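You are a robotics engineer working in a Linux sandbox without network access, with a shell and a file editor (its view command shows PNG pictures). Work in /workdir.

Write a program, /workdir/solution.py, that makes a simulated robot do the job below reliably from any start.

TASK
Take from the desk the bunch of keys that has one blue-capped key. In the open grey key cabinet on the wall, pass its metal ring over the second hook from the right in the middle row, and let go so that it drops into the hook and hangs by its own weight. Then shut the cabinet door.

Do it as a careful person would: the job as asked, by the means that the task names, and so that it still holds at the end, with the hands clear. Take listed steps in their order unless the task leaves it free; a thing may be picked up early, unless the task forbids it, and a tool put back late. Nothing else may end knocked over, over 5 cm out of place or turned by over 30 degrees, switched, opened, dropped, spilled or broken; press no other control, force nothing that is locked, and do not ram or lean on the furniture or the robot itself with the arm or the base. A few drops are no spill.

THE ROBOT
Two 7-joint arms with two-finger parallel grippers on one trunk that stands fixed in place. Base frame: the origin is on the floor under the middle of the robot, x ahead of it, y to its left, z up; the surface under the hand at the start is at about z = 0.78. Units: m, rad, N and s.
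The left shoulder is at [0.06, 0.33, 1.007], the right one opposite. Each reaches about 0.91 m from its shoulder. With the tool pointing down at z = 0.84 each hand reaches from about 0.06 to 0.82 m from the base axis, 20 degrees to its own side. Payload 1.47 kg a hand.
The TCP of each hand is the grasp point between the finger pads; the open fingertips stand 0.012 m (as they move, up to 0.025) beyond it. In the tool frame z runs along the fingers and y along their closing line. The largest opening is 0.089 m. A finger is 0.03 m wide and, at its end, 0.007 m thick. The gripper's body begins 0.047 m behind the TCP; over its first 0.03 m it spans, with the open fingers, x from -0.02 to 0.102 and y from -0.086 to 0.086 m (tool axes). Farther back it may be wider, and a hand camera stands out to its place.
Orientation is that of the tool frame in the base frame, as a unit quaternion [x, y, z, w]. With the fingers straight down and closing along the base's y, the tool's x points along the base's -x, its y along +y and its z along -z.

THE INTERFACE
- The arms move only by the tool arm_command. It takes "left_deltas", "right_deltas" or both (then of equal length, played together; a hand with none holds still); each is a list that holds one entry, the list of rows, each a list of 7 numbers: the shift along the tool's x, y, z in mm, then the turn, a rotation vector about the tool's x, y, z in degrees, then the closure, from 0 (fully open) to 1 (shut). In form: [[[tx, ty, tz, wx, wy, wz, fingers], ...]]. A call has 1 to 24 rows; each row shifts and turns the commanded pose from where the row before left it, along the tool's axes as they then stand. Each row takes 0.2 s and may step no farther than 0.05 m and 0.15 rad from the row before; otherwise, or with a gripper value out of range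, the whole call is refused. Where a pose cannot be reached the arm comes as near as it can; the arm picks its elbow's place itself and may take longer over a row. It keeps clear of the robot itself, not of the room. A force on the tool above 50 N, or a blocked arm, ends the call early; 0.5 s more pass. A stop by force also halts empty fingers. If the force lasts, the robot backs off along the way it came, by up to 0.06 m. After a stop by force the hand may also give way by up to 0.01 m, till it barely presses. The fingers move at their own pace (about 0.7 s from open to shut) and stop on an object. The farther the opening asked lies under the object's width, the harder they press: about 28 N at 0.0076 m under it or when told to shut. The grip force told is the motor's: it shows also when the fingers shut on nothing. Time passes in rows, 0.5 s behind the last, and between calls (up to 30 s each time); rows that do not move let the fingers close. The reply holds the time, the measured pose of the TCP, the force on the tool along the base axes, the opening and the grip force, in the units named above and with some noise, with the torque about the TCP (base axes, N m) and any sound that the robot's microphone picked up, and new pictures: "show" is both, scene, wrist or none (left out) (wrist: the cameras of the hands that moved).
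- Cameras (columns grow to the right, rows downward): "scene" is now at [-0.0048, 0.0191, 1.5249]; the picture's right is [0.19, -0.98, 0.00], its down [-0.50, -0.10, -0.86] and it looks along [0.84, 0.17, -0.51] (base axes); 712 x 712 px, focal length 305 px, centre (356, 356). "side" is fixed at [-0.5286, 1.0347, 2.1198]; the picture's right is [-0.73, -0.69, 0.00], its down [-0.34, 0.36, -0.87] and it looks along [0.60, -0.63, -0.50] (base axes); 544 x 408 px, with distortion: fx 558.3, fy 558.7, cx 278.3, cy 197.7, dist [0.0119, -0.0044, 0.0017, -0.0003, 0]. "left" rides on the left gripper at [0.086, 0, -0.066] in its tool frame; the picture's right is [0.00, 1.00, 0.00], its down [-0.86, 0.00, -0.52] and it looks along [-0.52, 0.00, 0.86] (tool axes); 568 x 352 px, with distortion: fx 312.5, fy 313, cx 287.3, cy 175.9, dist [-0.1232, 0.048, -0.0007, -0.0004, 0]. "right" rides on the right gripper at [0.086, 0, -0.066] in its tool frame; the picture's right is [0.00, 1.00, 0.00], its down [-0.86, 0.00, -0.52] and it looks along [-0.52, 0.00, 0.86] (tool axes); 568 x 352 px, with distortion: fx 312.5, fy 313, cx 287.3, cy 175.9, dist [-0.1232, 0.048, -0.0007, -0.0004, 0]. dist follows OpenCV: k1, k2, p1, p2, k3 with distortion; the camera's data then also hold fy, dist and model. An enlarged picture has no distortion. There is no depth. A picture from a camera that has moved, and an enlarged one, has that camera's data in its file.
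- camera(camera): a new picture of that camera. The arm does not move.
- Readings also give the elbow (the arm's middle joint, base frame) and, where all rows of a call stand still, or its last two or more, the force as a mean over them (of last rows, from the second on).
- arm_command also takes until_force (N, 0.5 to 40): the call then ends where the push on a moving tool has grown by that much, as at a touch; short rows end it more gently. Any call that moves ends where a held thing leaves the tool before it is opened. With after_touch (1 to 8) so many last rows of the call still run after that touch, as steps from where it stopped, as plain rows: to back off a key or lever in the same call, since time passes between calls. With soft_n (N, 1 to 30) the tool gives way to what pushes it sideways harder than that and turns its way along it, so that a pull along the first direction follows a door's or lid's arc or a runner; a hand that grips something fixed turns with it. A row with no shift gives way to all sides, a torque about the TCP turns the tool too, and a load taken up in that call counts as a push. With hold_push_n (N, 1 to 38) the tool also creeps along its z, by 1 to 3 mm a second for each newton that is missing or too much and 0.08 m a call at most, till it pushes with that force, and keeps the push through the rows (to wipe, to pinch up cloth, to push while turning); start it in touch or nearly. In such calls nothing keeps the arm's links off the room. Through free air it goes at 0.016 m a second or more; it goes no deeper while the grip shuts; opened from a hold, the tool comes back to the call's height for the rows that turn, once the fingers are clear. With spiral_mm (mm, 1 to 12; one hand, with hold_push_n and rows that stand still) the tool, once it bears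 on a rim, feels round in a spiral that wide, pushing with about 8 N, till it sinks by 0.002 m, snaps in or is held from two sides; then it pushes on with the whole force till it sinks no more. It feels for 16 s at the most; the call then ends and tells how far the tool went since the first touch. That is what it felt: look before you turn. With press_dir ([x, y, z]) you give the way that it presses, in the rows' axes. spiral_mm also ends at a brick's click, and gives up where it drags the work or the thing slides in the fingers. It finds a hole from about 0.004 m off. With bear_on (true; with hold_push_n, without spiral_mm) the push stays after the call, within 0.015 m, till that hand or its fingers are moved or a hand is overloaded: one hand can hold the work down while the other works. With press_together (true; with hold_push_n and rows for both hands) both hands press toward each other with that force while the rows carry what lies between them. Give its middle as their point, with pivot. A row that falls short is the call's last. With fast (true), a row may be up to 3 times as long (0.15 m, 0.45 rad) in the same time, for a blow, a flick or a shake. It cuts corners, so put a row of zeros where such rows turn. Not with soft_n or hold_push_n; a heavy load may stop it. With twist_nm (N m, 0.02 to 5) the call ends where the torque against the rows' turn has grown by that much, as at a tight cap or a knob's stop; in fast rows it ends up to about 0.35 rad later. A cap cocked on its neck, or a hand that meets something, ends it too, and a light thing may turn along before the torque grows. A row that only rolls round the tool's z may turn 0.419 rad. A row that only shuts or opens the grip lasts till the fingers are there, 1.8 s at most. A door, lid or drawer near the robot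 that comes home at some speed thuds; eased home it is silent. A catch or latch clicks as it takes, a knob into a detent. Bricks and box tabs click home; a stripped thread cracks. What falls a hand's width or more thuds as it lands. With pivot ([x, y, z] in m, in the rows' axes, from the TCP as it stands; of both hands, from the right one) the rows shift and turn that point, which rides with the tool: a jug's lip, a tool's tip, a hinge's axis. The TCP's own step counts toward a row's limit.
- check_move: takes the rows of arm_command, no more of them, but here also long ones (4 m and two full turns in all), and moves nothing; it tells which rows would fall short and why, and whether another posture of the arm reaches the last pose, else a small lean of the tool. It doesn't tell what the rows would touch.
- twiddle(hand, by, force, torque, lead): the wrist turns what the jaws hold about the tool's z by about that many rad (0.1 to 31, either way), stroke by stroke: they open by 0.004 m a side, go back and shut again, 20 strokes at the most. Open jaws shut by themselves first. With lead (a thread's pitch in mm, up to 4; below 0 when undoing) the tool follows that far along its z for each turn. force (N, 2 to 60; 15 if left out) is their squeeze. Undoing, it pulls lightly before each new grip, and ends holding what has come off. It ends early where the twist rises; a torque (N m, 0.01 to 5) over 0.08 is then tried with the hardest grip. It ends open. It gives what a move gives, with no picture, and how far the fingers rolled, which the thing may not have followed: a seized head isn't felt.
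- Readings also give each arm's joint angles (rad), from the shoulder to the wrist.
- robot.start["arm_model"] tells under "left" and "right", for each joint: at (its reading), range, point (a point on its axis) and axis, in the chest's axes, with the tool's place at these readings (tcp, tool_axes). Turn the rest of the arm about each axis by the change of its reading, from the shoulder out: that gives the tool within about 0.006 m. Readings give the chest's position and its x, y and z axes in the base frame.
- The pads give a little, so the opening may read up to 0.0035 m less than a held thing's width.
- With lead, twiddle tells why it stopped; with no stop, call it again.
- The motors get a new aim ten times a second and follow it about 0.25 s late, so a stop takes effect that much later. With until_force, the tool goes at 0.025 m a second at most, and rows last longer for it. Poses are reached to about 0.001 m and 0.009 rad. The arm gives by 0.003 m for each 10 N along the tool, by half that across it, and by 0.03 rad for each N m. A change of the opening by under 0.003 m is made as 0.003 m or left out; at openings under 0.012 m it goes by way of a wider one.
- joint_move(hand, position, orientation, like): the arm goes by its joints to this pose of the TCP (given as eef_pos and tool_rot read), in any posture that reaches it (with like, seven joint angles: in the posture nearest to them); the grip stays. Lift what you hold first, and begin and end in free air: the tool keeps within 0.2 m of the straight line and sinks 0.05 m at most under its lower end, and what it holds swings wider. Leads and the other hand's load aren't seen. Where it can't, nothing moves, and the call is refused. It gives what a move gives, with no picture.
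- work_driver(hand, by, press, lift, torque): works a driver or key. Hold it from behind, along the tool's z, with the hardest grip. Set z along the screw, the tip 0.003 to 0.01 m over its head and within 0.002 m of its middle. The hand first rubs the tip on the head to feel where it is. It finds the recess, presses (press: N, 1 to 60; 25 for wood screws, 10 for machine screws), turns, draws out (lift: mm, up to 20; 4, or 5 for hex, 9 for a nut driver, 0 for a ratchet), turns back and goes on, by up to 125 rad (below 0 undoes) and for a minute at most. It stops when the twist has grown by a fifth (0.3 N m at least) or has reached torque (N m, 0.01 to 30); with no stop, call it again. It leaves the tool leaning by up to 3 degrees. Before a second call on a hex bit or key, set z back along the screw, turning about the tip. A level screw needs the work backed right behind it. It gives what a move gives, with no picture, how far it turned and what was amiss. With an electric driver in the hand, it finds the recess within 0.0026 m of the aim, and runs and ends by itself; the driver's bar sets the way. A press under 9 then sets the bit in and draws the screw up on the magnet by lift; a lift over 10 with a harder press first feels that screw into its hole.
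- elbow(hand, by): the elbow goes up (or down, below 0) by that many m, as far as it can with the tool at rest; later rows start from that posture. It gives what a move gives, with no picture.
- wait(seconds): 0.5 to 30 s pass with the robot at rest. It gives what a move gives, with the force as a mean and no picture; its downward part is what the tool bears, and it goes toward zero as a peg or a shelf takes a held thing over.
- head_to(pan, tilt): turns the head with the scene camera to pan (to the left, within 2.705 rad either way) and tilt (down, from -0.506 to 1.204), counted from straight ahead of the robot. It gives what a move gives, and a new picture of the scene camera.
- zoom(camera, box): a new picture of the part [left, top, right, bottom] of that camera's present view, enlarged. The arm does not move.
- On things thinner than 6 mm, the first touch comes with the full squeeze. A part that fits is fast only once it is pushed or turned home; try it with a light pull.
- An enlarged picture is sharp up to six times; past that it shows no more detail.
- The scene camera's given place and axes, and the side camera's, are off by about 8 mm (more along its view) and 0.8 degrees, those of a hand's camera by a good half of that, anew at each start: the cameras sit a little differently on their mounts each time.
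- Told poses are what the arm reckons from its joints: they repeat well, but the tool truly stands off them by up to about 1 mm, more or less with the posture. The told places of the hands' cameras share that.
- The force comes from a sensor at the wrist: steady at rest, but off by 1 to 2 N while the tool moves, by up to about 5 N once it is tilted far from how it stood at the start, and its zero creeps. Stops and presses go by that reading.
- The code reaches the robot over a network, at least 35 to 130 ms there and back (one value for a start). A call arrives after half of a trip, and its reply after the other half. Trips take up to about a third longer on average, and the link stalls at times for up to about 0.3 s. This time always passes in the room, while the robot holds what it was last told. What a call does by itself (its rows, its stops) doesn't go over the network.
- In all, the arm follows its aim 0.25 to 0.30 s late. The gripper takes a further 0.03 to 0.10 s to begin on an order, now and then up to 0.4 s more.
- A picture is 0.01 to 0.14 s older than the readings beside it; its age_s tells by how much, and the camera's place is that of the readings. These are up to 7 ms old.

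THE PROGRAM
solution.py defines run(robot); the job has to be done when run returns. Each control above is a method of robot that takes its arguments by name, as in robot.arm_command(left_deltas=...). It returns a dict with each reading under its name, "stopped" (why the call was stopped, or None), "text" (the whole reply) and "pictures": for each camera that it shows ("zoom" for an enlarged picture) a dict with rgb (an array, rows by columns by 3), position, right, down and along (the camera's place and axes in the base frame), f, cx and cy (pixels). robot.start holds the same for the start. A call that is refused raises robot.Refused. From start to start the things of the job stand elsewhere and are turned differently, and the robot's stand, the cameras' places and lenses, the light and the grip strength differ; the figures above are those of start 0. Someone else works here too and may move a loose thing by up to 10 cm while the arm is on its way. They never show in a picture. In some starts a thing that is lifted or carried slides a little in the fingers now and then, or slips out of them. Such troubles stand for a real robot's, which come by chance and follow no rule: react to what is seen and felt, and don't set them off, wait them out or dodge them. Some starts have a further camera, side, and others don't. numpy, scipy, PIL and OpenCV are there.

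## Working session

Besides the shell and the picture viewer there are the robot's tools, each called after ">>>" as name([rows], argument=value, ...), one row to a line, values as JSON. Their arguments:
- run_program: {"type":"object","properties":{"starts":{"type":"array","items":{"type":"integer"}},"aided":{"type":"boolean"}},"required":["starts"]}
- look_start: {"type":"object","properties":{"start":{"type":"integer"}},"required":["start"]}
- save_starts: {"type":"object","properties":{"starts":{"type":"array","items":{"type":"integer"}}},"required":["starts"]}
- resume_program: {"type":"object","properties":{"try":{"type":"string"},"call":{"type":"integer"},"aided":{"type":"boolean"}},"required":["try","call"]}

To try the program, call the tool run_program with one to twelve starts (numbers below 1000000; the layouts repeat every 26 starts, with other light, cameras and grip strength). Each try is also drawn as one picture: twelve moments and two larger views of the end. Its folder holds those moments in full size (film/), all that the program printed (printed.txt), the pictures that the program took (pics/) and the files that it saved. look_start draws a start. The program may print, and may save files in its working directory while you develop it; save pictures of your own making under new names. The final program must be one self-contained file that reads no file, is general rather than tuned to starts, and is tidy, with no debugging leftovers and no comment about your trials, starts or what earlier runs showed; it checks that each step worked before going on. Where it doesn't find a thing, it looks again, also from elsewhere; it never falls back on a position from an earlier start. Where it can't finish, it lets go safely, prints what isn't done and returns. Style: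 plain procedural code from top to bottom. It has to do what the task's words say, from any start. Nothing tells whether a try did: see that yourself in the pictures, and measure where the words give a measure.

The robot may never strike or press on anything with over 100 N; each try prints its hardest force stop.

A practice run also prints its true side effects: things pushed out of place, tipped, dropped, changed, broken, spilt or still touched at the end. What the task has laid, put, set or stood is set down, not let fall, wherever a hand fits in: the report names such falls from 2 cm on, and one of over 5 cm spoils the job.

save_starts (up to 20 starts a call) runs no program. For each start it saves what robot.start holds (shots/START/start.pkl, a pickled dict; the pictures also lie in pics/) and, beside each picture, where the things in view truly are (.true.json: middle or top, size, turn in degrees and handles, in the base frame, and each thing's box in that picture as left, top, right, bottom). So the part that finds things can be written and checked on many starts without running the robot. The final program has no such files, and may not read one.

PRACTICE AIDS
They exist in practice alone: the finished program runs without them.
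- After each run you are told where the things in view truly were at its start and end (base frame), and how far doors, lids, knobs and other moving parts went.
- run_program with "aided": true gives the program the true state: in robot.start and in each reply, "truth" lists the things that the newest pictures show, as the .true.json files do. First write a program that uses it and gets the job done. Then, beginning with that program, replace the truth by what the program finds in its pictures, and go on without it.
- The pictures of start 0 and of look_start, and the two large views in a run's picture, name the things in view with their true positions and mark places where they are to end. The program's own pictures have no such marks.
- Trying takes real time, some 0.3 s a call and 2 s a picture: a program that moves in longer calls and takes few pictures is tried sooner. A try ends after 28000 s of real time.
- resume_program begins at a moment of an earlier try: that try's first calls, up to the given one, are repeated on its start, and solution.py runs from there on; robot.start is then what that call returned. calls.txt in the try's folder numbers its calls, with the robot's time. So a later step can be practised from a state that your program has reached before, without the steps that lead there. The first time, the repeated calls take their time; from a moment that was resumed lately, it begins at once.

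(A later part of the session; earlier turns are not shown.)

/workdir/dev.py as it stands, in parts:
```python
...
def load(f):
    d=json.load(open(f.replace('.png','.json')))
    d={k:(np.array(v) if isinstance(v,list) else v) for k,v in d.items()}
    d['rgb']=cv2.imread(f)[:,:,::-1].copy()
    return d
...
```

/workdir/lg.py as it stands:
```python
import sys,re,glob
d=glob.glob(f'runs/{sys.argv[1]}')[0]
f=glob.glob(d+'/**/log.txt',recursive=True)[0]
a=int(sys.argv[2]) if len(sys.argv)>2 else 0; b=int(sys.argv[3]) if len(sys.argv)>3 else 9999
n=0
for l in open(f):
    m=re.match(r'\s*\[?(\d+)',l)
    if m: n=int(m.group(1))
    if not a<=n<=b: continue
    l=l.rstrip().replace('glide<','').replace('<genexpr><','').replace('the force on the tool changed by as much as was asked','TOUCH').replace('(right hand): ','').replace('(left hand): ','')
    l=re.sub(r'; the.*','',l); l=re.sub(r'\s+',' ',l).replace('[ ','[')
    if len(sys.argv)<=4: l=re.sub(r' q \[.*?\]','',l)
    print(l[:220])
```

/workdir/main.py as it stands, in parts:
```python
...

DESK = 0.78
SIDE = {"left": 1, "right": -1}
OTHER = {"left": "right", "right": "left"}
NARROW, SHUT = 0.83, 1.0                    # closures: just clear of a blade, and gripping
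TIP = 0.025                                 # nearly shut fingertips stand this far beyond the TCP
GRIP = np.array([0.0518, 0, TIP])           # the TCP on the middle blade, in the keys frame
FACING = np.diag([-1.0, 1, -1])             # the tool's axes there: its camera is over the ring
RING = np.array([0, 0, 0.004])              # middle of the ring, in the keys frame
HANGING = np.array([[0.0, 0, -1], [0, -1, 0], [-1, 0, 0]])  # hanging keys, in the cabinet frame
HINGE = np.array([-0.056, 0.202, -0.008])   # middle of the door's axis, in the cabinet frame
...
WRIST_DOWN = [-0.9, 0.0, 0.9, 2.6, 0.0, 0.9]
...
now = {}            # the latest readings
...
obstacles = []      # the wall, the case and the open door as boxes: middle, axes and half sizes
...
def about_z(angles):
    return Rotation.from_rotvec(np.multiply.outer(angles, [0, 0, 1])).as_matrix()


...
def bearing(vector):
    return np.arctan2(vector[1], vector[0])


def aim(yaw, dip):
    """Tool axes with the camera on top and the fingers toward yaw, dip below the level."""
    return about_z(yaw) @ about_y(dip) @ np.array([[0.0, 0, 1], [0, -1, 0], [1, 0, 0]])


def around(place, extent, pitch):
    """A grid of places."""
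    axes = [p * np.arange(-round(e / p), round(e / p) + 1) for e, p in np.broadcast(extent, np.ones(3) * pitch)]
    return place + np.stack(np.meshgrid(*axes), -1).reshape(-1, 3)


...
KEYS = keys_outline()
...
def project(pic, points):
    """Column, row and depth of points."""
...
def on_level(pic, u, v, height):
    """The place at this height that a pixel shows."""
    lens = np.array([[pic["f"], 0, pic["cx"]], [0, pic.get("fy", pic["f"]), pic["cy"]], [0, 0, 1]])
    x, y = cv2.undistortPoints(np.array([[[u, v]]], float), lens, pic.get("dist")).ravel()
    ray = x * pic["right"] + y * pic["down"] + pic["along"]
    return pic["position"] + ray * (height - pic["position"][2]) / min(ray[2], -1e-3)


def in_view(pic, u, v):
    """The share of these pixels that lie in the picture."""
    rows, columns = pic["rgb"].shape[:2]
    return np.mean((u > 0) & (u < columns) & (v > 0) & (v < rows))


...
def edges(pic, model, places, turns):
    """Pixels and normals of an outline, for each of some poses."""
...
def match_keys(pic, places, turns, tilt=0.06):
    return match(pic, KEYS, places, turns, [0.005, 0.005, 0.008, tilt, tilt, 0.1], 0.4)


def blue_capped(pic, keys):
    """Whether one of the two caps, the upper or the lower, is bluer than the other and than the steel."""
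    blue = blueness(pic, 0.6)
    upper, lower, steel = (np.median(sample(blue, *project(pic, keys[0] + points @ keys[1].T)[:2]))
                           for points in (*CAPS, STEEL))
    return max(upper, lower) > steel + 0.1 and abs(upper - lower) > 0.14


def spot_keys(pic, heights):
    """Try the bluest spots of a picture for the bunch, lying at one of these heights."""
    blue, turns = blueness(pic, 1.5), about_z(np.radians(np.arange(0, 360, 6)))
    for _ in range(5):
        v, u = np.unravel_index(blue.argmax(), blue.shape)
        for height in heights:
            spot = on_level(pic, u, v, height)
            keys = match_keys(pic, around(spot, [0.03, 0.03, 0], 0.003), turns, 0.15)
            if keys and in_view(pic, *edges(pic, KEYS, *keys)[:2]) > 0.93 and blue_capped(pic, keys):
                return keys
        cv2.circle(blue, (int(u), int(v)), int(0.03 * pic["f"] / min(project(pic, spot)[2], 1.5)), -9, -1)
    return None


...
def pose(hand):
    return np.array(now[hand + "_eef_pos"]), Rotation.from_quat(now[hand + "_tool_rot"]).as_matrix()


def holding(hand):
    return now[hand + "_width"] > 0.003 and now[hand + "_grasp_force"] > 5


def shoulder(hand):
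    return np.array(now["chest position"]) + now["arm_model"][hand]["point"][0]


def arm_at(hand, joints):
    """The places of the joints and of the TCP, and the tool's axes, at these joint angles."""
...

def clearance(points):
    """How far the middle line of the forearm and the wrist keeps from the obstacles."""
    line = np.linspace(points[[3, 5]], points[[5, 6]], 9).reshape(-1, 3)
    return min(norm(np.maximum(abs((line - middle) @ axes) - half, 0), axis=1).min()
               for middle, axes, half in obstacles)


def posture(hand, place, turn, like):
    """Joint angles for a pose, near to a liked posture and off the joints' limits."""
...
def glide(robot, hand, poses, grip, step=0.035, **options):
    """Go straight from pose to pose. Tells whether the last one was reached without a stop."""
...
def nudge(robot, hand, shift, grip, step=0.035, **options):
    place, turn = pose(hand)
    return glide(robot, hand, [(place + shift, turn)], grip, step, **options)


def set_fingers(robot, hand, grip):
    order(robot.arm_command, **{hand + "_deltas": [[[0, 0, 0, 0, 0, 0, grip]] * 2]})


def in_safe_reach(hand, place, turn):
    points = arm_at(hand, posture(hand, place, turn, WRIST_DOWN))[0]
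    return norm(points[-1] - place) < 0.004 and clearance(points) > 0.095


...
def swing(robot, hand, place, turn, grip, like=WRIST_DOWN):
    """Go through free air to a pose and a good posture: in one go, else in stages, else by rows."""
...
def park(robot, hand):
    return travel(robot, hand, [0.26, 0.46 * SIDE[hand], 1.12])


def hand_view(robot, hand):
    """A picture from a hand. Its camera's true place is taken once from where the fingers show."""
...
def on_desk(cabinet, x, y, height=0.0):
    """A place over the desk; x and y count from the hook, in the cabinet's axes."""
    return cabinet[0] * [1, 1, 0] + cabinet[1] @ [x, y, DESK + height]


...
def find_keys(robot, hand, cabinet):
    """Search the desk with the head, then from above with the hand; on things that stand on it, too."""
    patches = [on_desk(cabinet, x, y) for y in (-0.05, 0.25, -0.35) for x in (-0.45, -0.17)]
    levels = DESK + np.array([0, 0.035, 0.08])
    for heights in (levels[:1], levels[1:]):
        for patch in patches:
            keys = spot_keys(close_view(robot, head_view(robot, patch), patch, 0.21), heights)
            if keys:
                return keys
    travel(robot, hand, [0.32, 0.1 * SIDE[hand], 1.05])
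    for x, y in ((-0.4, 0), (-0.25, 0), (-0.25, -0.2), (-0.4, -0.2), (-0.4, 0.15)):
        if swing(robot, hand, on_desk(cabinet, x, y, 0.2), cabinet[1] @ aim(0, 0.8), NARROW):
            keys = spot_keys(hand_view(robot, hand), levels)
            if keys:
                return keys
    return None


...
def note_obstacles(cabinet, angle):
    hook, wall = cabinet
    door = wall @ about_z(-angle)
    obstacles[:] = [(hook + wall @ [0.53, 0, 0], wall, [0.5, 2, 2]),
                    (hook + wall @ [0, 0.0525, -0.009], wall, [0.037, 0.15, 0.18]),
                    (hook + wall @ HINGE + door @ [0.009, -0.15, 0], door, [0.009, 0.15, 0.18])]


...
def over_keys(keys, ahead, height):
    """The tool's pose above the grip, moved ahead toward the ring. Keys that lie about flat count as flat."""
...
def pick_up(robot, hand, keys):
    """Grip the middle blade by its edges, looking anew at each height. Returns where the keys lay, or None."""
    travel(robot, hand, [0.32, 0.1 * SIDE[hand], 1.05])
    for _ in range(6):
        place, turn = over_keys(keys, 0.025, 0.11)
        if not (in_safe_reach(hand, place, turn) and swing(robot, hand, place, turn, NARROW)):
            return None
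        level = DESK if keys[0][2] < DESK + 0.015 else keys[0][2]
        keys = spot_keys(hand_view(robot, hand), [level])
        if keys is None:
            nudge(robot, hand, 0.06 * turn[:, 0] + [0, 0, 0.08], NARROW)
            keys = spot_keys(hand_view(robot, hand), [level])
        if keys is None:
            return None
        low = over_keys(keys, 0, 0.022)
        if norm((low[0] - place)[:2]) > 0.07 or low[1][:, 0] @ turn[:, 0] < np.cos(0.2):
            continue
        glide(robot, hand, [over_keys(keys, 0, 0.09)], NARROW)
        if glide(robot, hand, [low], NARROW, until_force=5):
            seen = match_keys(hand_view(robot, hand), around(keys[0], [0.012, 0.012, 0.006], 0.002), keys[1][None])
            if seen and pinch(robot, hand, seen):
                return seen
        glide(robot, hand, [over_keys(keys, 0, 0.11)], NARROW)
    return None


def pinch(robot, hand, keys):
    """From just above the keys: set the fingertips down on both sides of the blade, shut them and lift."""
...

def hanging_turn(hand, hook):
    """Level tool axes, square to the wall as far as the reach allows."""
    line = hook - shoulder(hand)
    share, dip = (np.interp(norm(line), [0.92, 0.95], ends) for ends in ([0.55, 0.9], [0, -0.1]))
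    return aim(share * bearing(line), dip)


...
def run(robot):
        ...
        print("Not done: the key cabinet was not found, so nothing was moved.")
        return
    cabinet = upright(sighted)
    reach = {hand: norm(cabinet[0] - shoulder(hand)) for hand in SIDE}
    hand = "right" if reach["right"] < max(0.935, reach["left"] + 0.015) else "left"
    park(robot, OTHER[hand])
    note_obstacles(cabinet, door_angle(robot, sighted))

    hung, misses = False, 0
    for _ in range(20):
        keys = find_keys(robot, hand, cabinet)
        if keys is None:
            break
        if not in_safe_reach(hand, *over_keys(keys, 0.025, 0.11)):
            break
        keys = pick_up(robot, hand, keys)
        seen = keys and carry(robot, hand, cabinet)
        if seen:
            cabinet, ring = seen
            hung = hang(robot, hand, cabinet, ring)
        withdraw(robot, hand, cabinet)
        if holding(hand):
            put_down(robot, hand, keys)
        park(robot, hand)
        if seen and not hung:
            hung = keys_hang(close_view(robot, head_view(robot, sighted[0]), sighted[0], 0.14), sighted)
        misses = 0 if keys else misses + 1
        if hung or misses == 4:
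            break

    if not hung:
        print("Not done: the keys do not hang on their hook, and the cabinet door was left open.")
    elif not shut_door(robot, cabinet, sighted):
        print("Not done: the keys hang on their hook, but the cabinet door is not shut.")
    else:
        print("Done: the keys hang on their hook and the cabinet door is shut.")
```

View /workdir/v/a.jpg

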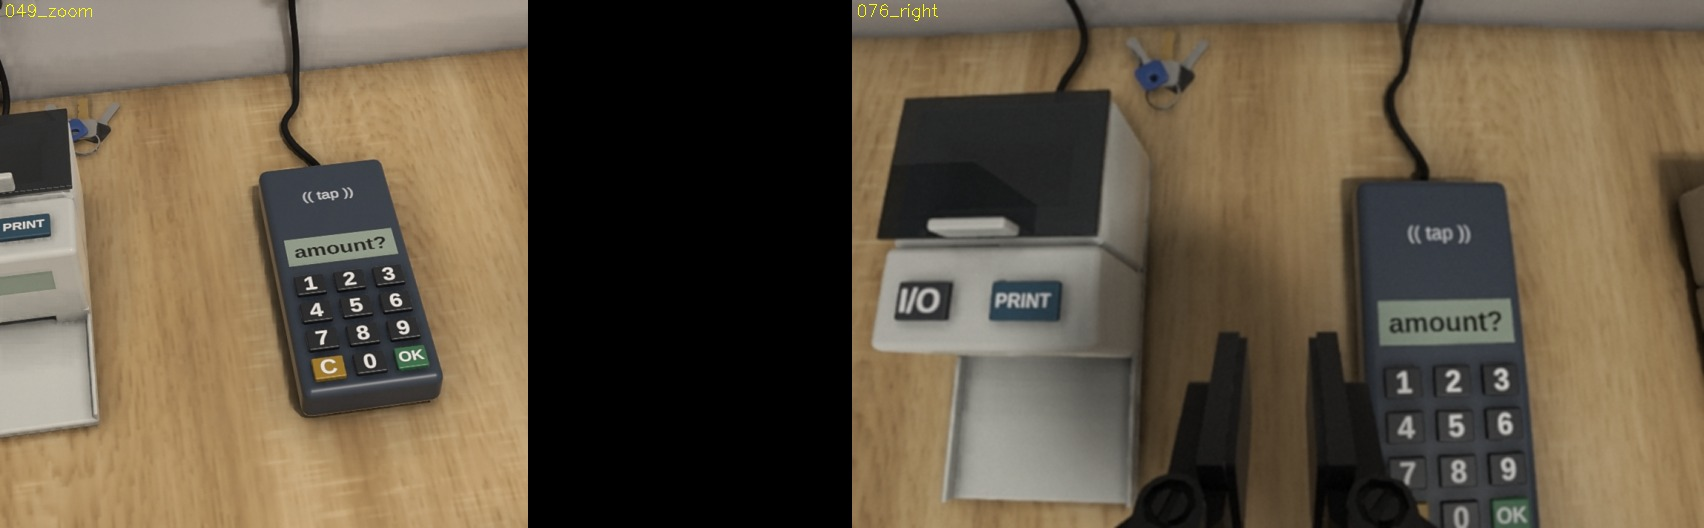

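View /workdir/v/b.jpg

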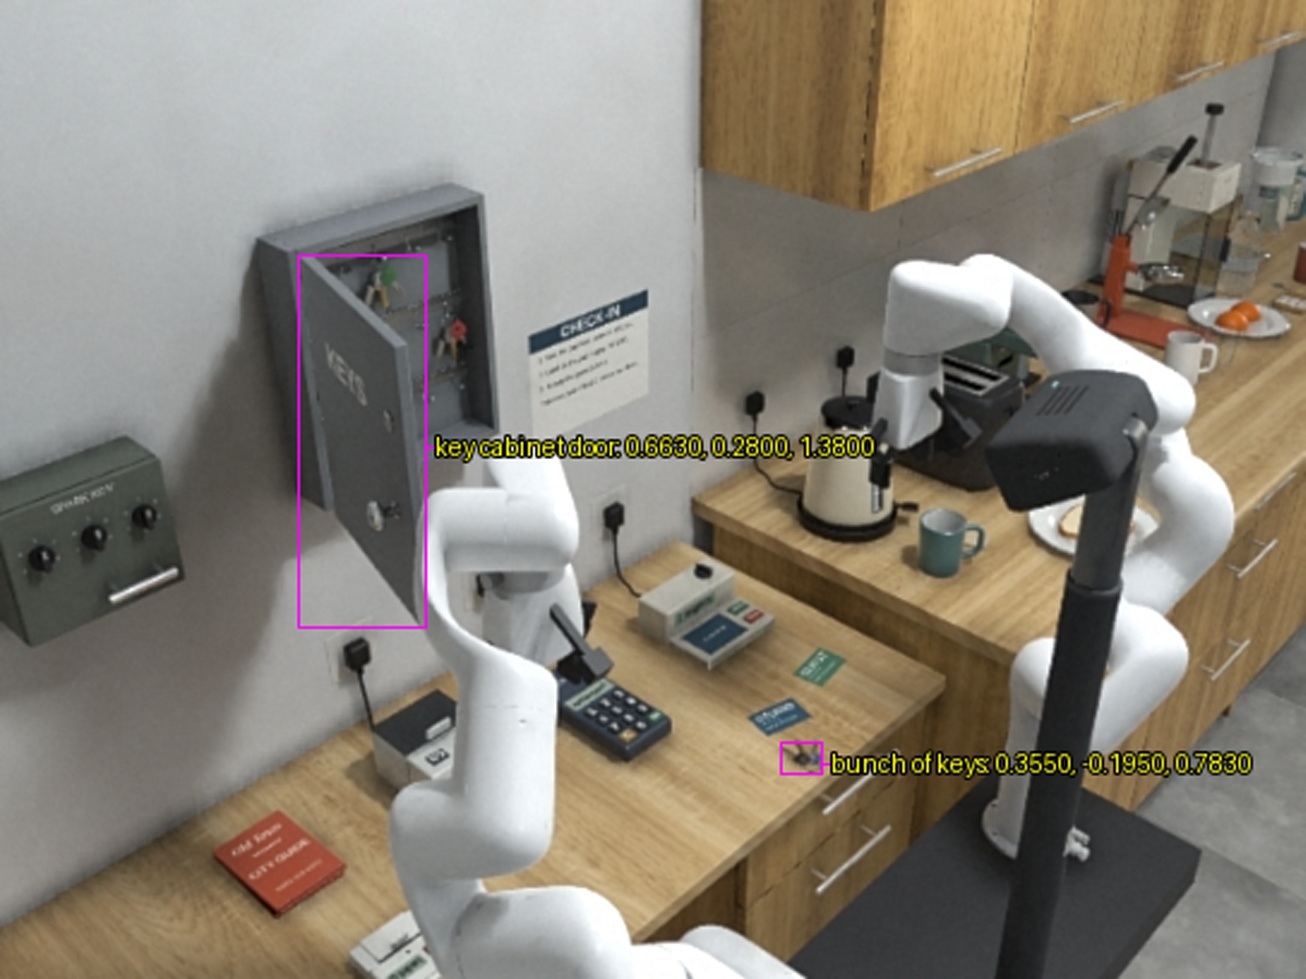

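```bash
cd /workdir && cp main.py main_v12.py && python3 - <<'EOF'
s=open('main.py').read()
def rep(a,b):
    global s
    assert s.count(a)==1,(a,s.count(a))
    s=s.replace(a,b)

rep('''DESK = 0.78
''','''DESK = 0.78
LEVELS = DESK + np.array([0, 0.035, 0.08])  # the desk, and tops of things that stand on it
''')
rep('''NARROW, SHUT = 0.83, 1.0                    # closures: just clear of a blade, and gripping
''','''SPAN = 0.089                                # the largest opening
NARROW, SHUT = 0.83, 1.0                    # closures: just clear of a blade, and gripping
''')
rep('''RING = np.array([0, 0, 0.004])              # middle of the ring, in the keys frame
''','''BULGES = np.array([(0.102, 0.03, -0.047), (0.102, -0.03, -0.047), (0, 0.07, -0.047), (0, -0.07, -0.047)])  # tool frame
RING = np.array([0, 0, 0.004])              # middle of the ring, in the keys frame
''')
rep('''        for height in heights:
            spot = on_level(pic, u, v, height)
            keys = match_keys(pic, around(spot, [0.03, 0.03, 0], 0.003), turns, 0.15)
            if keys and in_view(pic, *edges(pic, KEYS, *keys)[:2]) > 0.93 and blue_capped(pic, keys):
                return keys
        cv2.circle(blue, (int(u), int(v)), int(0.03 * pic["f"] / min(project(pic, spot)[2], 1.5)), -9, -1)
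''','''        spots = [on_level(pic, u, v, height) for height in heights]
        keys = match_keys(pic, np.vstack([around(spot, [0.03, 0.03, 0], 0.003) for spot in spots]), turns, 0.15)
        if keys and in_view(pic, *edges(pic, KEYS, *keys)[:2]) > 0.93 and blue_capped(pic, keys):
            return keys
        cv2.circle(blue, (int(u), int(v)), int(0.03 * pic["f"] / min(project(pic, spots[0])[2], 1.5)), -9, -1)
''')
rep('''def clearance(points):
    """How far the middle line of the forearm and the wrist keeps from the obstacles."""
    line = np.linspace(points[[3, 5]], points[[5, 6]], 9).reshape(-1, 3)
    return min(norm(np.maximum(abs((line - middle) @ axes) - half, 0), axis=1).min()
''','''def clearance(points):
    """How far these points keep from the obstacles."""
    return min(norm(np.maximum(abs((points - middle) @ axes) - half, 0), axis=1).min()
''')
rep('''    points = arm_at(hand, posture(hand, place, turn, WRIST_DOWN))[0]
    return norm(points[-1] - place) < 0.004 and clearance(points) > 0.095
''','''    """Whether the pose is reached with the forearm, the wrist and the gripper's body off the obstacles."""
    points = arm_at(hand, posture(hand, place, turn, WRIST_DOWN))[0]
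    links = np.linspace(points[[3, 5]], points[[5, 6]], 9).reshape(-1, 3)
    return norm(points[-1] - place) < 0.004 and clearance(links) > 0.095 and clearance(place + BULGES @ turn.T) > 0.01
''')
rep('''    levels = DESK + np.array([0, 0.035, 0.08])
    for heights in (levels[:1], levels[1:]):
''','''    for heights in (LEVELS[:1], LEVELS):
''')
rep('''spot_keys(hand_view(robot, hand), levels)''','''spot_keys(hand_view(robot, hand), LEVELS)''')
rep('''        if glide(robot, hand, [low], NARROW, until_force=5):
            seen = match_keys(hand_view(robot, hand), around(keys[0], [0.012, 0.012, 0.006], 0.002), keys[1][None])
            if seen and pinch(robot, hand, seen):
                return seen
        glide(robot, hand, [over_keys(keys, 0, 0.11)], NARROW)
    return None
''','''        free = glide(robot, hand, [low], NARROW, until_force=5)
        seen = match_keys(hand_view(robot, hand), around(keys[0], [0.012, 0.012, 0.006], 0.002), keys[1][None])
        if free and seen and pinch(robot, hand, seen):
            return seen
        glide(robot, hand, [over_keys(keys, 0, 0.11)], NARROW)
        if not free:
            break
    return None
''')
rep('''def hanging_turn(hand, hook):
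''','''def straddle(keys, turn):
    """The middle and the width of the bunch along the closing line through its heads."""
    heads, axes = keys[0] + keys[1] @ [0.016, 0, 0], about_z(bearing(turn[:, 2]))
    ahead, across, _ = ((keys[0] + KEYS[:, :3] @ keys[1].T - heads) @ axes).T
    across = across[abs(ahead) < 0.012]
    return heads + axes[:, 1] * (across.min() + across.max()) / 2, np.ptp(across)


def tips_at(place, turn, opening=0.0):
    """The pose of a leaning tool with its fingertips' lower corners here. The tips draw back as they open."""
    return place - turn @ [-0.013, 0, TIP - 0.013 * (opening / SPAN) ** 2], turn


def way_in(cabinet, keys, turn):
    """Poses from the front of the desk, over what stands on it, to above the keys and down to them."""
    there = tips_at(straddle(keys, turn)[0], turn)[0]
    above = there - turn[:, 2] * 0.12 / abs(turn[2, 2])
    front = above + cabinet[1][:, 0] * ((on_desk(cabinet, -0.45, 0) - above) @ cabinet[1][:, 0])
    return [(place, turn) for place in (*np.linspace(front, above, 4), there)]


def clasp(robot, hand, keys, turn):
    """Set the leaning fingertips down on both sides of the whole bunch and shut them along the ground."""
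    middle, width = straddle(keys, turn)
    wide = min(width + 0.018, SPAN)
    glide(robot, hand, [tips_at(middle + [0, 0, 0.06], turn, wide)], 1 - wide / SPAN, until_force=4)
    if not now["stopped"]:
        glide(robot, hand, [tips_at(middle + [0, 0, -0.015], turn, wide)], 1 - wide / SPAN, 0.0032, until_force=3)
    ground = middle + pose(hand)[0] - tips_at(middle, turn, wide)[0] + [0, 0, 0.0005]
    for opening in np.arange(wide - 0.015, 0, -0.008) if abs(ground[2] - middle[2]) < 0.013 else []:
        glide(robot, hand, [tips_at(ground, turn, opening)] * 2, 1 - opening / SPAN)
        if holding(hand):
            return set_fingers(robot, hand, SHUT)


def fetch(robot, cabinet, keys, attempt):
    """Try to move a bunch that lies badly to the free front of the desk. False if no hand gets at it."""
    options = [(hand, aim(bearing(keys[0] - shoulder(hand)) + yaw, dip))
               for dip in (1.15, 0.8) for hand in SIDE for yaw in (0, -0.35, 0.35, -0.7, 0.7)]
    options = [(hand, turn) for hand, turn in options
               if all(in_safe_reach(hand, *stop) for stop in way_in(cabinet, keys, turn)[::-1])]
    if attempt >= len(options):
        return False
    hand, turn = sorted(options, key=lambda option: straddle(keys, option[1])[1])[attempt]
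    front, *_, above, _ = way_in(cabinet, keys, turn)
    if swing(robot, hand, *front, NARROW) and glide(robot, hand, [above], NARROW, 0.02):
        keys = spot_keys(hand_view(robot, hand), LEVELS)
        if keys and in_safe_reach(hand, *way_in(cabinet, keys, turn)[-1]):
            clasp(robot, hand, keys, turn)
    grip = SHUT if holding(hand) else 1 - now[hand + "_width"] / SPAN
    glide(robot, hand, [(pose(hand)[0] + [0, 0, 0.02], turn), above, front], grip, 0.02)
    if holding(hand):
        spot, width = on_desk(cabinet, -0.44, 0), now[hand + "_width"]
        turn = about_z(bearing(spot - shoulder(hand)) - bearing(turn[:, 2])) @ turn
        glide(robot, hand, [tips_at(spot + [0, 0, 0.09], turn, width)], SHUT, 0.025)
        glide(robot, hand, [tips_at(spot + [0, 0, -0.005], turn, width)], SHUT, 0.004, until_force=3)
        set_fingers(robot, hand, 0.0)
        nudge(robot, hand, [0, 0, 0.12], 0.0)
    park(robot, hand)
    return True


def hanging_turn(hand, hook):
''')
rep('''    hung, misses = False, 0
''','''    hung, misses, fetches = False, 0, 0
''')
rep('''        if not in_safe_reach(hand, *over_keys(keys, 0.025, 0.11)):
            break
        keys = pick_up''','''        if misses > 1 or not all(in_safe_reach(hand, *over_keys(keys, 0.025, height)) for height in (0, 0.11)):
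            if fetches == 6 or not fetch(robot, cabinet, keys, fetches):
                break
            misses, fetches = 0, fetches + 1
            continue
        keys = pick_up''')
rep('''        if hung or misses == 4:
''','''        if hung:
''')
open('main.py','w').write(s)
EOF
cat > res.py <<'EOF'

# resume (practice only)
import pickle as _p
_run2 = run
def run(robot):
    if 'arm_model' not in robot.start:
        robot.start['arm_model'] = _p.load(open('/workdir/shots/1/start.pkl', 'rb'))['arm_model']
    _run2(robot)
shut_door = lambda *a: True
EOF
cat > t30.py <<'EOF'
import pickle,time,numpy as np
exec(open('main.py').read())
np.set_printoptions(precision=3,suppress=True)
now.update(pickle.load(open('shots/1/start.pkl','rb')))
cases=[((0.866,0.047),(0.661,-0.037,0.816),-3),((0.816,-0.003),(0.498,0.453,.78),-115),((0.816,0.047),(0.684,0.051,.78),-59),((0.766,-0.153),(0.498,0.262,.78),-123),((0.766,-0.053),(0.754,0.035,.78),1),((0.766,-0.003),(0.759,0.229,.78),40),((0.766,-0.053),(0.61,-0.06,.78),-109),((0.866,0.047),(0.85,0.05,.78),90),((0.866,0.047),(0.33,-0.3,.78),90)]
for H,c,a in cases:
    cab=(np.array([*H,1.388]),np.eye(3)); note_obstacles(cab,np.radians(105))
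    R=about_z(np.radians(a)); keys=(np.array(c)-R@[0.0218,0,0],R)
    t=time.time(); out=[]
    for dip in (1.15,0.8):
        for hand in SIDE:
            for yaw in (0,-0.35,0.35,-0.7,0.7):
                turn=aim(bearing(keys[0]-shoulder(hand))+yaw,dip)
                if all(in_safe_reach(hand,*st) for st in way_in(cab,keys,turn)[::-1]): out.append(f'{hand[0]}{dip}/{yaw}:{straddle(keys,turn)[1]*1000:.0f}')
    print(H,c,a,f'{time.time()-t:.1f}s',' '.join(out))
EOF
python3 t30.py; for s in 0 3 5 10 12; do echo == $s; grep -n "" runs/019_start$s/calls.txt | tail -n +1 | cut -c1-70 | awk '/wait/{f=1} f&&c++<9' ; done 2>/dev/null | head -60
```

```text
(0.866, 0.047) (0.661, -0.037, 0.816) -3 10.0s l1.15/0:62 l1.15/-0.35:68 l1.15/0.35:49 l1.15/-0.7:66 l1.15/0.7:49 r1.15/0:62 r1.15/-0.35:49 r1.15/0.35:68 r1.15/-0.7:49 r1.15/0.7:66 l0.8/0:62 l0.8/-0.35:68 l0.8/0.35:49 l0.8/0.7:49 r0.8/0:62 r0.8/-0.35:49 r0.8/0.35:68 r0.8/-0.7:49 r0.8/0.7:66
(0.816, -0.003) (0.498, 0.453, 0.78) -115 6.2s l1.15/0:68 l1.15/-0.35:66 l1.15/0.35:62 l1.15/-0.7:69 l1.15/0.7:48 l0.8/0:68 l0.8/-0.35:66 l0.8/-0.7:69 l0.8/0.7:48
(0.816, 0.047) (0.684, 0.051, 0.78) -59 10.1s l1.15/0:65 l1.15/0.35:69 l1.15/0.7:67 r1.15/0:69 r1.15/-0.35:66 r1.15/0.35:66 r1.15/-0.7:69 r1.15/0.7:68 l0.8/0:65 l0.8/-0.35:52 l0.8/0.35:69 l0.8/0.7:67 r0.8/0:69 r0.8/-0.35:66 r0.8/0.35:66 r0.8/-0.7:69 r0.8/0.7:68
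(0.766, -0.153) (0.498, 0.262, 0.78) -123 9.4s l1.15/0:69 l1.15/-0.35:69 l1.15/0.35:67 l1.15/-0.7:67 l1.15/0.7:60 r1.15/-0.7:67 l0.8/-0.35:69 l0.8/-0.7:67 l0.8/0.7:60 r0.8/0:46 r0.8/-0.35:60 r0.8/0.35:53 r0.8/-0.7:67 r0.8/0.7:65
(0.766, -0.053) (0.754, 0.035, 0.78) 1 3.5s r0.8/-0.35:48
(0.766, -0.003) (0.759, 0.229, 0.78) 40 2.7s 
(0.766, -0.053) (0.61, -0.06, 0.78) -109 9.3s l1.15/0.35:69 l1.15/0.7:68 r1.15/0:67 r1.15/-0.35:69 r1.15/0.35:60 r1.15/-0.7:69 r1.15/0.7:46 l0.8/0:67 l0.8/-0.35:69 l0.8/0.35:69 l0.8/0.7:68 r0.8/0:67 r0.8/-0.35:69 r0.8/0.35:60 r0.8/-0.7:69 r0.8/0.7:46
(0.866, 0.047) (0.85, 0.05, 0.78) 90 3.3s l0.8/0.35:69
(0.866, 0.047) (0.33, -0.3, 0.78) 90 8.8s l1.15/0:57 l1.15/-0.35:45 l1.15/0.35:67 l1.15/-0.7:55 l1.15/0.7:69 r1.15/-0.7:69 r1.15/0.7:68 l0.8/0:57 l0.8/-0.35:45 l0.8/0.35:67 l0.8/-0.7:55 l0.8/0.7:69 r0.8/-0.7:69 r0.8/0.7:68
== 0
41:41 70.9 s wait
42:42 72.3 s arm_command
43:43 72.3 s camera
44:44 76.0 s joint_move
45:45 80.1 s arm_command
46:46 81.6 s head_to
47:47 81.7 s zoom
48:48 85.2 s head_to
49:49 85.3 s zoom
== 3
34:34 60.4 s wait
35:35 61.8 s arm_command
36:36 61.9 s camera
37:37 65.9 s joint_move
38:38 69.7 s arm_command
39:39 70.8 s head_to
40:40 70.9 s zoom
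41:41 74.5 s head_to
42:42 74.6 s zoom
== 5
32:32 60.2 s wait
33:33 61.6 s arm_command
34:34 61.7 s camera
35:35 65.5 s joint_move
36:36 69.5 s arm_command
37:37 71.0 s head_to
38:38 71.2 s zoom
39:39 74.6 s head_to
40:40 74.8 s zoom
== 10
24:24 41.2 s wait
25:25 42.6 s arm_command
26:26 42.6 s camera
27:27 46.7 s joint_move
28:28 49.5 s arm_command
29:29 50.5 s head_to
30:30 50.6 s zoom
31:31 54.0 s head_to
32:32 54.0 s zoom
== 12
32:32 48.8 s wait
33:33 50.3 s arm_command
34:34 50.4 s camera
35:35 53.8 s joint_move
36:36 57.8 s arm_command
37:37 58.9 s head_to
38:38 59.0 s zoom
39:39 62.3 s head_to
40:40 62.4 s zoom
```

```bash
cd /workdir && sed -i 's/keys\[1\] @ \[0.016, 0, 0\], about_z/keys[1] @ [0.01, 0, 0], about_z/' main.py && cat main.py tail.py res.py > solution.py
```

```text
(no output)
```

>>> resume_program(try="019_start5", call=36, aided=true)

```text
start 5: the program ran to its end; ended at 235 s after 70 calls; force stops 0; side effects: none; picture: runs/020_start5/film.png
truly, at the start (base frame, m): bunch of keys middle [0.311, -0.211, 0.783], turned 104.0 degrees; middle fourth key hook top [0.816, 0.047, 1.388], turned -90.0 degrees; key cabinet door middle [0.613, 0.28, 1.38], turned to 105.0 degrees (shut 0.0, open 105.0); alarm test key middle [0.405, 0.402, 0.806], slid to -0.0 (shut 0.0, open 0.002)
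truly, at the end (base frame, m): bunch of keys middle [0.814, 0.047, 1.358], turned 133.0 degrees; middle fourth key hook top [0.816, 0.047, 1.388], turned -90.0 degrees; key cabinet door middle [0.613, 0.28, 1.38], turned to 105.0 degrees (shut 0.0, open 105.0); mug middle [0.378, -0.674, 0.896], turned -130.0 degrees; alarm test key middle [0.405, 0.402, 0.806], slid to -0.0 (shut 0.0, open 0.002); carbon monoxide alarm middle [0.425, 0.43, 0.792], turned -90.0 degrees; alarm battery flap middle [0.457, 0.43, 0.805], turned to -0.0 degrees (shut 0.0, open 110.0); new key card middle [0.42, -0.38, 0.781], turned -82.0 degrees; pen middle [0.41, 0.6, 0.785], turned -20.0 degrees; kettle lid middle [0.601, -0.685, 1.065], turned to -0.0 degrees (shut 0.0, open 82.0); key card middle [0.39, -0.24, 0.781], turned -104.0 degrees; tea bag middle [0.39, -0.77, 0.854], turned -75.0 degrees; kettle switch middle [0.503, -0.737, 0.888], turned to 0.0 degrees (shut 0.0, open 14.0); erase key middle [0.566, -0.386, 0.804], slid to -0.0 (shut 0.0, open 0.002)
truly, parts that move: key cabinet door turns from 0 (shut) to 105 (open) degrees: 105 at the start, 105 to 105 on the way, 105 at the end; alarm test key slides from 0 (shut) to 2 (open) mm: -0 at the start, -0 to -0 on the way, -0 at the end; alarm battery flap turns from 0 (shut) to 110 (open) degrees: -0 at the start, -0 to -0 on the way, -0 at the end; terminal OK key slides from 0 (shut) to 2 (open) mm: -0 at the start, -0 to -0 on the way, -0 at the end; terminal 0 key slides from 0 (shut) to 2 (open) mm: -0 at the start, -0 to -0 on the way, -0 at the end; terminal C key slides from 0 (shut) to 2 (open) mm: -0 at the start, -0 to -0 on the way, -0 at the end; terminal 9 key slides from 0 (shut) to 2 (open) mm: -0 at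 the start, -0 to -0 on the way, -0 at the end; terminal 8 key slides from 0 (shut) to 2 (open) mm: -0 at the start, -0 to -0 on the way, -0 at the end
Done: the keys hang on their hook and the cabinet door is shut.
cal {'left': array([-1.8,  2.2,  6.3]), 'right': array([-2.5, -0.4,  0.3])} calls 69 time 234.7
```

```bash
cd /workdir && python3 lg.py 020_start5 0 36 q | cut -c1-190; ls runs/020_start5/pics | grep png | tr '\n' ' '
```

```text
 [1] CASE 0.68/0.5 2.6s [823.9 46.4 1393.7] rot [0.1 0. -1.6] ERR [7.9 -0.6 5.7]
 [2] CAB 0.66/0.45 0.3s [821.2 45.8 1392.5] rot [0.2 -0.6 -0.2] ERR [5.2 -1.2 4.5]
 3 75.1 travel<park l [0.2602, 0.4599, 1.1199] F [-0.1, 0.0, -0.2] w 0.0148 g 0.0 q [1.3 -1.4 -0.5 2.1 -0.7 2.3 -2.4]
 DOOR 105.7 true 105.0
 [7] KEYS 0.30/0.4 0.5s
 [7] KEYS 0.29/0.4 0.4s
 [7] KEYS 0.24/0.4 0.4s
 [7] KEYS 0.21/0.4 0.4s
 [7] KEYS 0.31/0.4 0.4s
 [9] KEYS 0.60/0.4 0.4s [678.5 66.9 778.8] rot [1.9 -1.1 -58.2] ERR [5.9 -2.7 -0.7]
 10 96.4 by_joints<swing<fetch l [0.3719, 0.1713, 0.9259] F [0.3, -0.3, -0.4] w 0.0148 g 0.0 q [-0.3 -0.7 0.5 2.9 1.4 0.9 -1.9]
 11 99.8 fetch l [0.6272, 0.1691, 0.9246] F [0.5, -0.3, -0.7] w 0.0148 g 0.0 q [-0.4 0.3 0.6 2.1 0.9 0.6 -1.7]
 [12] FINGERS 1.05/0.75 0.4s [626.6 165.4 918.8] rot [127.1 -77.9 51.1]
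 [12] KEYS 0.49/0.4 1.7s [671.6 73.7 790.1] rot [-1.6 7. -54.9] ERR [0.4 4.7 8.6]
 13 107.7 clasp<fetch l [0.6766, 0.0695, 0.8711] F [0.4, -0.7, -0.9] w 0.0632 g 0.0 q [-0.2 0.6 0.6 1.8 0.8 0.4 -1.6]
 14 110.1 clasp<fetch l [0.6768, 0.0702, 0.85] F [0.3, -0.6, -0.1] w 0.0632 g 0.0 q [-0.2 0.6 0.6 1.8 0.8 0.3 -1.6] in row 9 TOUCH
 15 115.2 fetch l [0.3728, 0.1711, 0.9244] F [0.3, -0.2, -0.5] w 0.0632 g 0.1 q [-0.3 -0.7 0.5 2.9 1.4 1. -1.9]
 16 118.0 travel<park l [0.2602, 0.4607, 1.1212] F [0.2, 0.1, -0.5] w 0.0157 g 0.0 q [-0.8 -0.8 0.1 2.2 0.1 1.7 -1.8]
 [18] KEYS 0.31/0.4 0.4s
 [18] KEYS 0.31/0.4 0.4s
 [18] KEYS 0.21/0.4 0.4s
 [18] KEYS 0.30/0.4 0.4s
 [18] KEYS 0.25/0.4 0.4s
 [20] KEYS 0.62/0.4 0.4s [679.2 66.9 778. ] rot [2. -1.5 -58. ] ERR [6.6 -2.7 -1.4]
 21 136.2 by_joints<swing<fetch l [0.3712, 0.0929, 0.9258] F [0.1, -0.2, -0.5] w 0.0157 g 0.1 q [0.1 -0.5 0.6 2.7 0.7 0.5 -0.6]
 22 139.6 fetch l [0.6451, 0.0919, 0.9272] F [0.2, -0.4, -0.3] w 0.0157 g 0.0 q [-0.1 0.4 0.5 1.9 -0. 0.5 -0.4]
 [23] KEYS 0.51/0.4 1.6s [673.4 69.8 786.5] rot [-0.7 -4.1 -58. ] ERR [0.8 0.5 8.4]
 24 145.2 clasp<fetch l [0.6806, 0.0565, 0.8697] F [0.6, -0.2, -0.2] w 0.0648 g 0.0 q [0. 0.6 0.4 1.7 -0.2 0.5 -0.3]
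 25 150.4 clasp<fetch l [0.6808, 0.0566, 0.804] F [0.2, 0.2, 0.2] w 0.0648 g 0.2 q [0. 0.7 0.4 1.7 -0.2 0.4 -0.3] in row 23 TOUCH
 26 151.5 clasp<fetch l [0.6796, 0.0574, 0.8067] F [-0.1, -0.3, 0.3] w 0.0497 g 0.0 q [0. 0.7 0.4 1.7 -0.2 0.4 -0.3]
 27 152.6 clasp<fetch l [0.6789, 0.0576, 0.8088] F [0.0, 0.0, -0.3] w 0.0419 g 0.2 q [0. 0.7 0.4 1.7 -0.2 0.4 -0.3]
 28 154.2 clasp<fetch l [0.6805, 0.0579, 0.8102] F [0.3, 0.1, 2.6] w 0.0331 g 0.1 q [0. 0.7 0.4 1.7 -0.2 0.4 -0.3]
 29 156.4 clasp<fetch l [0.6791, 0.0578, 0.8127] F [0.7, 0.5, 2.7] w 0.0248 g 15.4 q [0. 0.7 0.4 1.7 -0.2 0.4 -0.3] in row 2 the held thing left the tool
 30 157.4 set_fingers<clasp<fetch l [0.6789, 0.0578, 0.8125] F [-0.5, 0.4, 1.6] w 0.0248 g 27.8 q [0. 0.7 0.4 1.7 -0.2 0.4 -0.3] in row 1 the held thing left the tool
 31 162.4 fetch l [0.3717, 0.0922, 0.9242] F [0.2, -0.3, -0.7] w 0.0248 g 28.2 q [0. -0.5 0.6 2.7 0.7 0.5 -0.6]
 32 163.7 fetch l [0.3832, 0.0449, 0.8975] F [0.6, 0.0, -0.9] w 0.0248 g 28.0 q [-0.1 -0.3 0.8 2.6 0.6 0.4 -0.5]
 33 169.1 fetch l [0.3817, 0.0473, 0.8123] F [0.4, -0.1, 0.2] w 0.0248 g 27.5 q [-0.1 0.1 0.7 2.7 -0.7 -0. 0.5] in row 24 TOUCH
 34 170.5 set_fingers<fetch l [0.3814, 0.0473, 0.8121] F [0.2, -0.2, -0.5] w 0.0887 g 0.1 q [-0.1 0.1 0.7 2.7 -0.7 -0. 0.5]
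 35 172.9 nudge<fetch l [0.3817, 0.0463, 0.9323] F [0.5, 0.1, -0.9] w 0.0887 g 0.1 q [0.6 -0.3 0.2 2.6 0.1 0.4 -0.1]
 36 176.4 travel<park l [0.2603, 0.4607, 1.1195] F [-0.3, 0.3, -0.4] w 0.0151 g 0.0 q [0.2 -0.9 -0.4 2.2 -0.3 1.8 -0.8]
048_scene.png 049_zoom.png 051_scene.png 052_zoom.png 053_scene.png 054_zoom.png 055_scene.png 056_zoom.png 060_left.png 067_scene.png 068_zoom.png 069_scene.png 070_zoom.png 074_left.png 092_scene.png 093_zoom.png 096_right.png 100_right.png 103_right.png 112_right.png 114_right.png 117_right.png 119_right.png 126_right.png 
```

>>> resume_program(try="019_start0", call=45, aided=true)

```text
start 0: the program ran to its end; ended at 149 s after 39 calls; force stops 0; side effects: none; picture: runs/021_start0/film.png
truly, at the start (base frame, m): bunch of keys middle [0.355, -0.195, 0.783], turned -29.0 degrees; middle fourth key hook top [0.866, 0.047, 1.388], turned -90.0 degrees; key cabinet door middle [0.663, 0.28, 1.38], turned to 105.0 degrees (shut 0.0, open 105.0); alarm test key middle [0.455, 0.402, 0.806], slid to -0.0 (shut 0.0, open 0.002)
truly, at the end (base frame, m): bunch of keys middle [0.864, 0.048, 1.358], turned -124.0 degrees; middle fourth key hook top [0.866, 0.047, 1.388], turned -90.0 degrees; key cabinet door middle [0.663, 0.28, 1.38], turned to 105.0 degrees (shut 0.0, open 105.0); mug middle [0.428, -0.674, 0.896], turned -130.0 degrees; alarm test key middle [0.455, 0.402, 0.806], slid to -0.0 (shut 0.0, open 0.002); carbon monoxide alarm middle [0.475, 0.43, 0.792], turned -90.0 degrees; alarm battery flap middle [0.507, 0.43, 0.805], turned to -0.0 degrees (shut 0.0, open 110.0); new key card middle [0.47, -0.38, 0.781], turned -82.0 degrees; alkaline battery middle [0.499, 0.428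, 0.791], turned -90.0 degrees; pen middle [0.46, 0.6, 0.785], turned -20.0 degrees; key card middle [0.44, -0.24, 0.781], turned -104.0 degrees; tea bag middle [0.44, -0.77, 0.854], turned -75.0 degrees
truly, parts that move: key cabinet door turns from 0 (shut) to 105 (open) degrees: 105 at the start, 105 to 105 on the way, 105 at the end; alarm test key slides from 0 (shut) to 2 (open) mm: -0 at the start, -0 to -0 on the way, -0 at the end; terminal C key slides from 0 (shut) to 2 (open) mm: -0 at the start, -0 to -0 on the way, -0 at the end; terminal 0 key slides from 0 (shut) to 2 (open) mm: -0 at the start, -0 to -0 on the way, -0 at the end; terminal 7 key slides from 0 (shut) to 2 (open) mm: -0 at the start, -0 to -0 on the way, -0 at the end; terminal OK key slides from 0 (shut) to 2 (open) mm: -0 at the start, -0 to -0 on the way, -0 at the end; terminal 8 key slides from 0 (shut) to 2 (open) mm: -0 at the start, -0 to -0 on the way, -0 at the end; terminal 4 key slides from 0 (shut) to 2 (open) mm: -0 at the start, -0 to -0 on the way, -0 at the end
Done: the keys hang on their hook and the cabinet door is shut.
cal {'left': array([-3.4,  2.8,  6.8])} calls 38 time 148.5
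```

>>> resume_program(try="019_start10", call=28, aided=true)

```text
start 10: the program ran to its end; ended at 175 s after 66 calls; force stops 0; side effects: none; picture: runs/022_start10/film.png
truly, at the start (base frame, m): bunch of keys middle [0.369, -0.194, 0.783], turned 160.0 degrees; middle fourth key hook top [0.766, -0.153, 1.388], turned -90.0 degrees; key cabinet door middle [0.563, 0.08, 1.38], turned to 105.0 degrees (shut 0.0, open 105.0); middle code wheel middle [0.713, 0.35, 1.308], turned to 0.0 degrees (shut 0.0, open 300.0); right code wheel middle [0.713, 0.29, 1.308], turned to 0.0 degrees (shut 0.0, open 300.0); key safe door middle [0.723, 0.349, 1.283], turned to 0.0 degrees (shut 0.0, open 110.0); left code wheel middle [0.713, 0.41, 1.308], turned to 0.0 degrees (shut 0.0, open 300.0); terminal OK key middle [0.449, -0.279, 0.816], slid to -0.0 (shut 0.0, open 0.002); terminal 0 key middle [0.449, -0.25, 0.816], slid to -0.0 (shut 0.0, open 0.002); terminal 9 key middle [0.474, -0.279, 0.816], slid to -0.0 (shut 0.0, open 0.002); alarm battery flap middle [0.407, 0.23, 0.805], turned to -0.0 degrees (shut 0.0, open 110.0); alarm test key middle [0.355, 0.202, 0.806], slid to -0.0 (shut 0.0, open 0.002); terminal C key middle [0.449, -0.221, 0.816], slid to -0.0 (shut 0.0, open 0.002); terminal 8 key middle [0.474, -0.25, 0.816], slid to -0.0 (shut 0.0, open 0.002)
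truly, at the end (base frame, m): bunch of keys middle [0.765, -0.152, 1.357], turned -102.0 degrees; middle fourth key hook top [0.766, -0.153, 1.388], turned -90.0 degrees; key cabinet door middle [0.563, 0.08, 1.38], turned to 105.0 degrees (shut 0.0, open 105.0); key card middle [0.34, -0.44, 0.781], turned -104.0 degrees; pen middle [0.36, 0.4, 0.785], turned -20.0 degrees; guest registration card middle [0.37, 0.56, 0.78], turned -86.0 degrees; new key card middle [0.37, -0.58, 0.781], turned -82.0 degrees; terminal OK key middle [0.449, -0.279, 0.816], slid to -0.0 (shut 0.0, open 0.002); terminal 9 key middle [0.474, -0.279, 0.816], slid to -0.0 (shut 0.0, open 0.002); carbon monoxide alarm middle [0.375, 0.23, 0.792], turned -90.0 degrees; terminal 0 key middle [0.449, -0.25, 0.816], slid to -0.0 (shut 0.0, open 0.002); alarm battery flap middle [0.407, 0.23, 0.805], turned to -0.0 degrees (shut 0.0, open 110.0); alarm test key middle [0.355, 0.202, 0.806], slid to -0.0 (shut 0.0, open 0.002); erase key middle [0.516, -0.586, 0.804], slid to -0.0 (shut 0.0, open 0.002); alkaline battery middle [0.399, 0.228, 0.791], turned -90.0 degrees; terminal 6 key middle [0.499, -0.279, 0.816], slid to -0.0 (shut 0.0, open 0.002)
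truly, parts that move: key cabinet door turns from 0 (shut) to 105 (open) degrees: 105 at the start, 105 to 105 on the way, 105 at the end; middle code wheel turns from 0 (shut) to 300 (open) degrees: 0 at the start, 0 to 0 on the way, 0 at the end; right code wheel turns from 0 (shut) to 300 (open) degrees: 0 at the start, 0 to 0 on the way, 0 at the end; key safe door turns from 0 (shut) to 110 (open) degrees: 0 at the start, 0 to 0 on the way, 0 at the end; left code wheel turns from 0 (shut) to 300 (open) degrees: 0 at the start, 0 to 0 on the way, 0 at the end; terminal OK key slides from 0 (shut) to 2 (open) mm: -0 at the start, -0 to -0 on the way, -0 at the end; terminal 0 key slides from 0 (shut) to 2 (open) mm: -0 at the start, -0 to -0 on the way, -0 at the end; terminal 9 key slides from 0 (shut) to 2 (open) mm: -0 at the start, -0 to -0 on the way, -0 at the end
Done: the keys hang on their hook and the cabinet door is shut.
cal {'right': array([-3.7,  1.4, -0.4])} calls 66 time 175.3
```

>>> resume_program(try="019_start12", call=36, aided=true)

```text
start 12: the program ran to its end; ended at 182 s after 40 calls; force stops 0; side effects: none; picture: runs/023_start12/film.png
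truly, at the start (base frame, m): bunch of keys middle [0.286, 0.033, 0.783], turned -60.0 degrees; middle fourth key hook top [0.766, -0.053, 1.388], turned -90.0 degrees; key cabinet door middle [0.563, 0.18, 1.38], turned to 105.0 degrees (shut 0.0, open 105.0); right code wheel middle [0.713, 0.39, 1.308], turned to 0.0 degrees (shut 0.0, open 300.0); middle code wheel middle [0.713, 0.45, 1.308], turned to 0.0 degrees (shut 0.0, open 300.0); key safe door middle [0.723, 0.449, 1.283], turned to 0.0 degrees (shut 0.0, open 110.0); alarm test key middle [0.355, 0.302, 0.806], slid to -0.0 (shut 0.0, open 0.002); alarm battery flap middle [0.407, 0.33, 0.805], turned to -0.0 degrees (shut 0.0, open 110.0); left code wheel middle [0.713, 0.51, 1.308], turned to 0.0 degrees (shut 0.0, open 300.0); carbon monoxide alarm middle [0.375, 0.33, 0.792], turned -90.0 degrees; alkaline battery middle [0.399, 0.328, 0.791], turned -90.0 degrees; key card middle [0.34, -0.34, 0.781], turned -104.0 degrees
truly, at the end (base frame, m): bunch of keys middle [0.697, 0.063, 0.81], turned -37.0 degrees; middle fourth key hook top [0.766, -0.053, 1.388], turned -90.0 degrees; key cabinet door middle [0.563, 0.18, 1.38], turned to 105.0 degrees (shut 0.0, open 105.0); print key middle [0.565, 0.075, 0.867], slid to -0.0 (shut 0.0, open 0.002); printer power key middle [0.565, 0.13, 0.867], slid to -0.0 (shut 0.0, open 0.002); alarm test key middle [0.355, 0.302, 0.806], slid to -0.0 (shut 0.0, open 0.002); label printer middle [0.565, 0.1, 0.822], turned -90.0 degrees; terminal C key middle [0.449, -0.121, 0.816], slid to -0.0 (shut 0.0, open 0.002); alarm battery flap middle [0.407, 0.33, 0.805], turned to -0.0 degrees (shut 0.0, open 110.0); printer cover middle [0.635, 0.1, 0.87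], turned to -0.0 degrees (shut 0.0, open 100.0); terminal 7 key middle [0.474, -0.121, 0.816], slid to -0.0 (shut 0.0, open 0.002); carbon monoxide alarm middle [0.375, 0.33, 0.792], turned -90.0 degrees; alkaline battery middle [0.399, 0.328, 0.791], turned -90.0 degrees; terminal 4 key middle [0.499, -0.121, 0.816], slid to -0.0 (shut 0.0, open 0.002); terminal 0 key middle [0.449, -0.15, 0.816], slid to -0.0 (shut 0.0, open 0.002); terminal 1 key middle [0.524, -0.121, 0.816], slid to -0.0 (shut 0.0, open 0.002)
truly, parts that move: key cabinet door turns from 0 (shut) to 105 (open) degrees: 105 at the start, 105 to 105 on the way, 105 at the end; right code wheel turns from 0 (shut) to 300 (open) degrees: 0 at the start, 0 to 0 on the way, 0 at the end; middle code wheel turns from 0 (shut) to 300 (open) degrees: 0 at the start, 0 to 0 on the way, 0 at the end; key safe door turns from 0 (shut) to 110 (open) degrees: 0 at the start, 0 to 0 on the way, 0 at the end; alarm test key slides from 0 (shut) to 2 (open) mm: -0 at the start, -0 to -0 on the way, -0 at the end; alarm battery flap turns from 0 (shut) to 110 (open) degrees: -0 at the start, -0 to -0 on the way, -0 at the end; left code wheel turns from 0 (shut) to 300 (open) degrees: 0 at the start, 0 to 0 on the way, 0 at the end; terminal C key slides from 0 (shut) to 2 (open) mm: -0 at the start, -0 to -0 on the way, -0 at the end
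Not done: the keys do not hang on their hook, and the cabinet door was left open.
cal {'right': array([-4. , -2.2,  0.7])} calls 40 time 181.5
```

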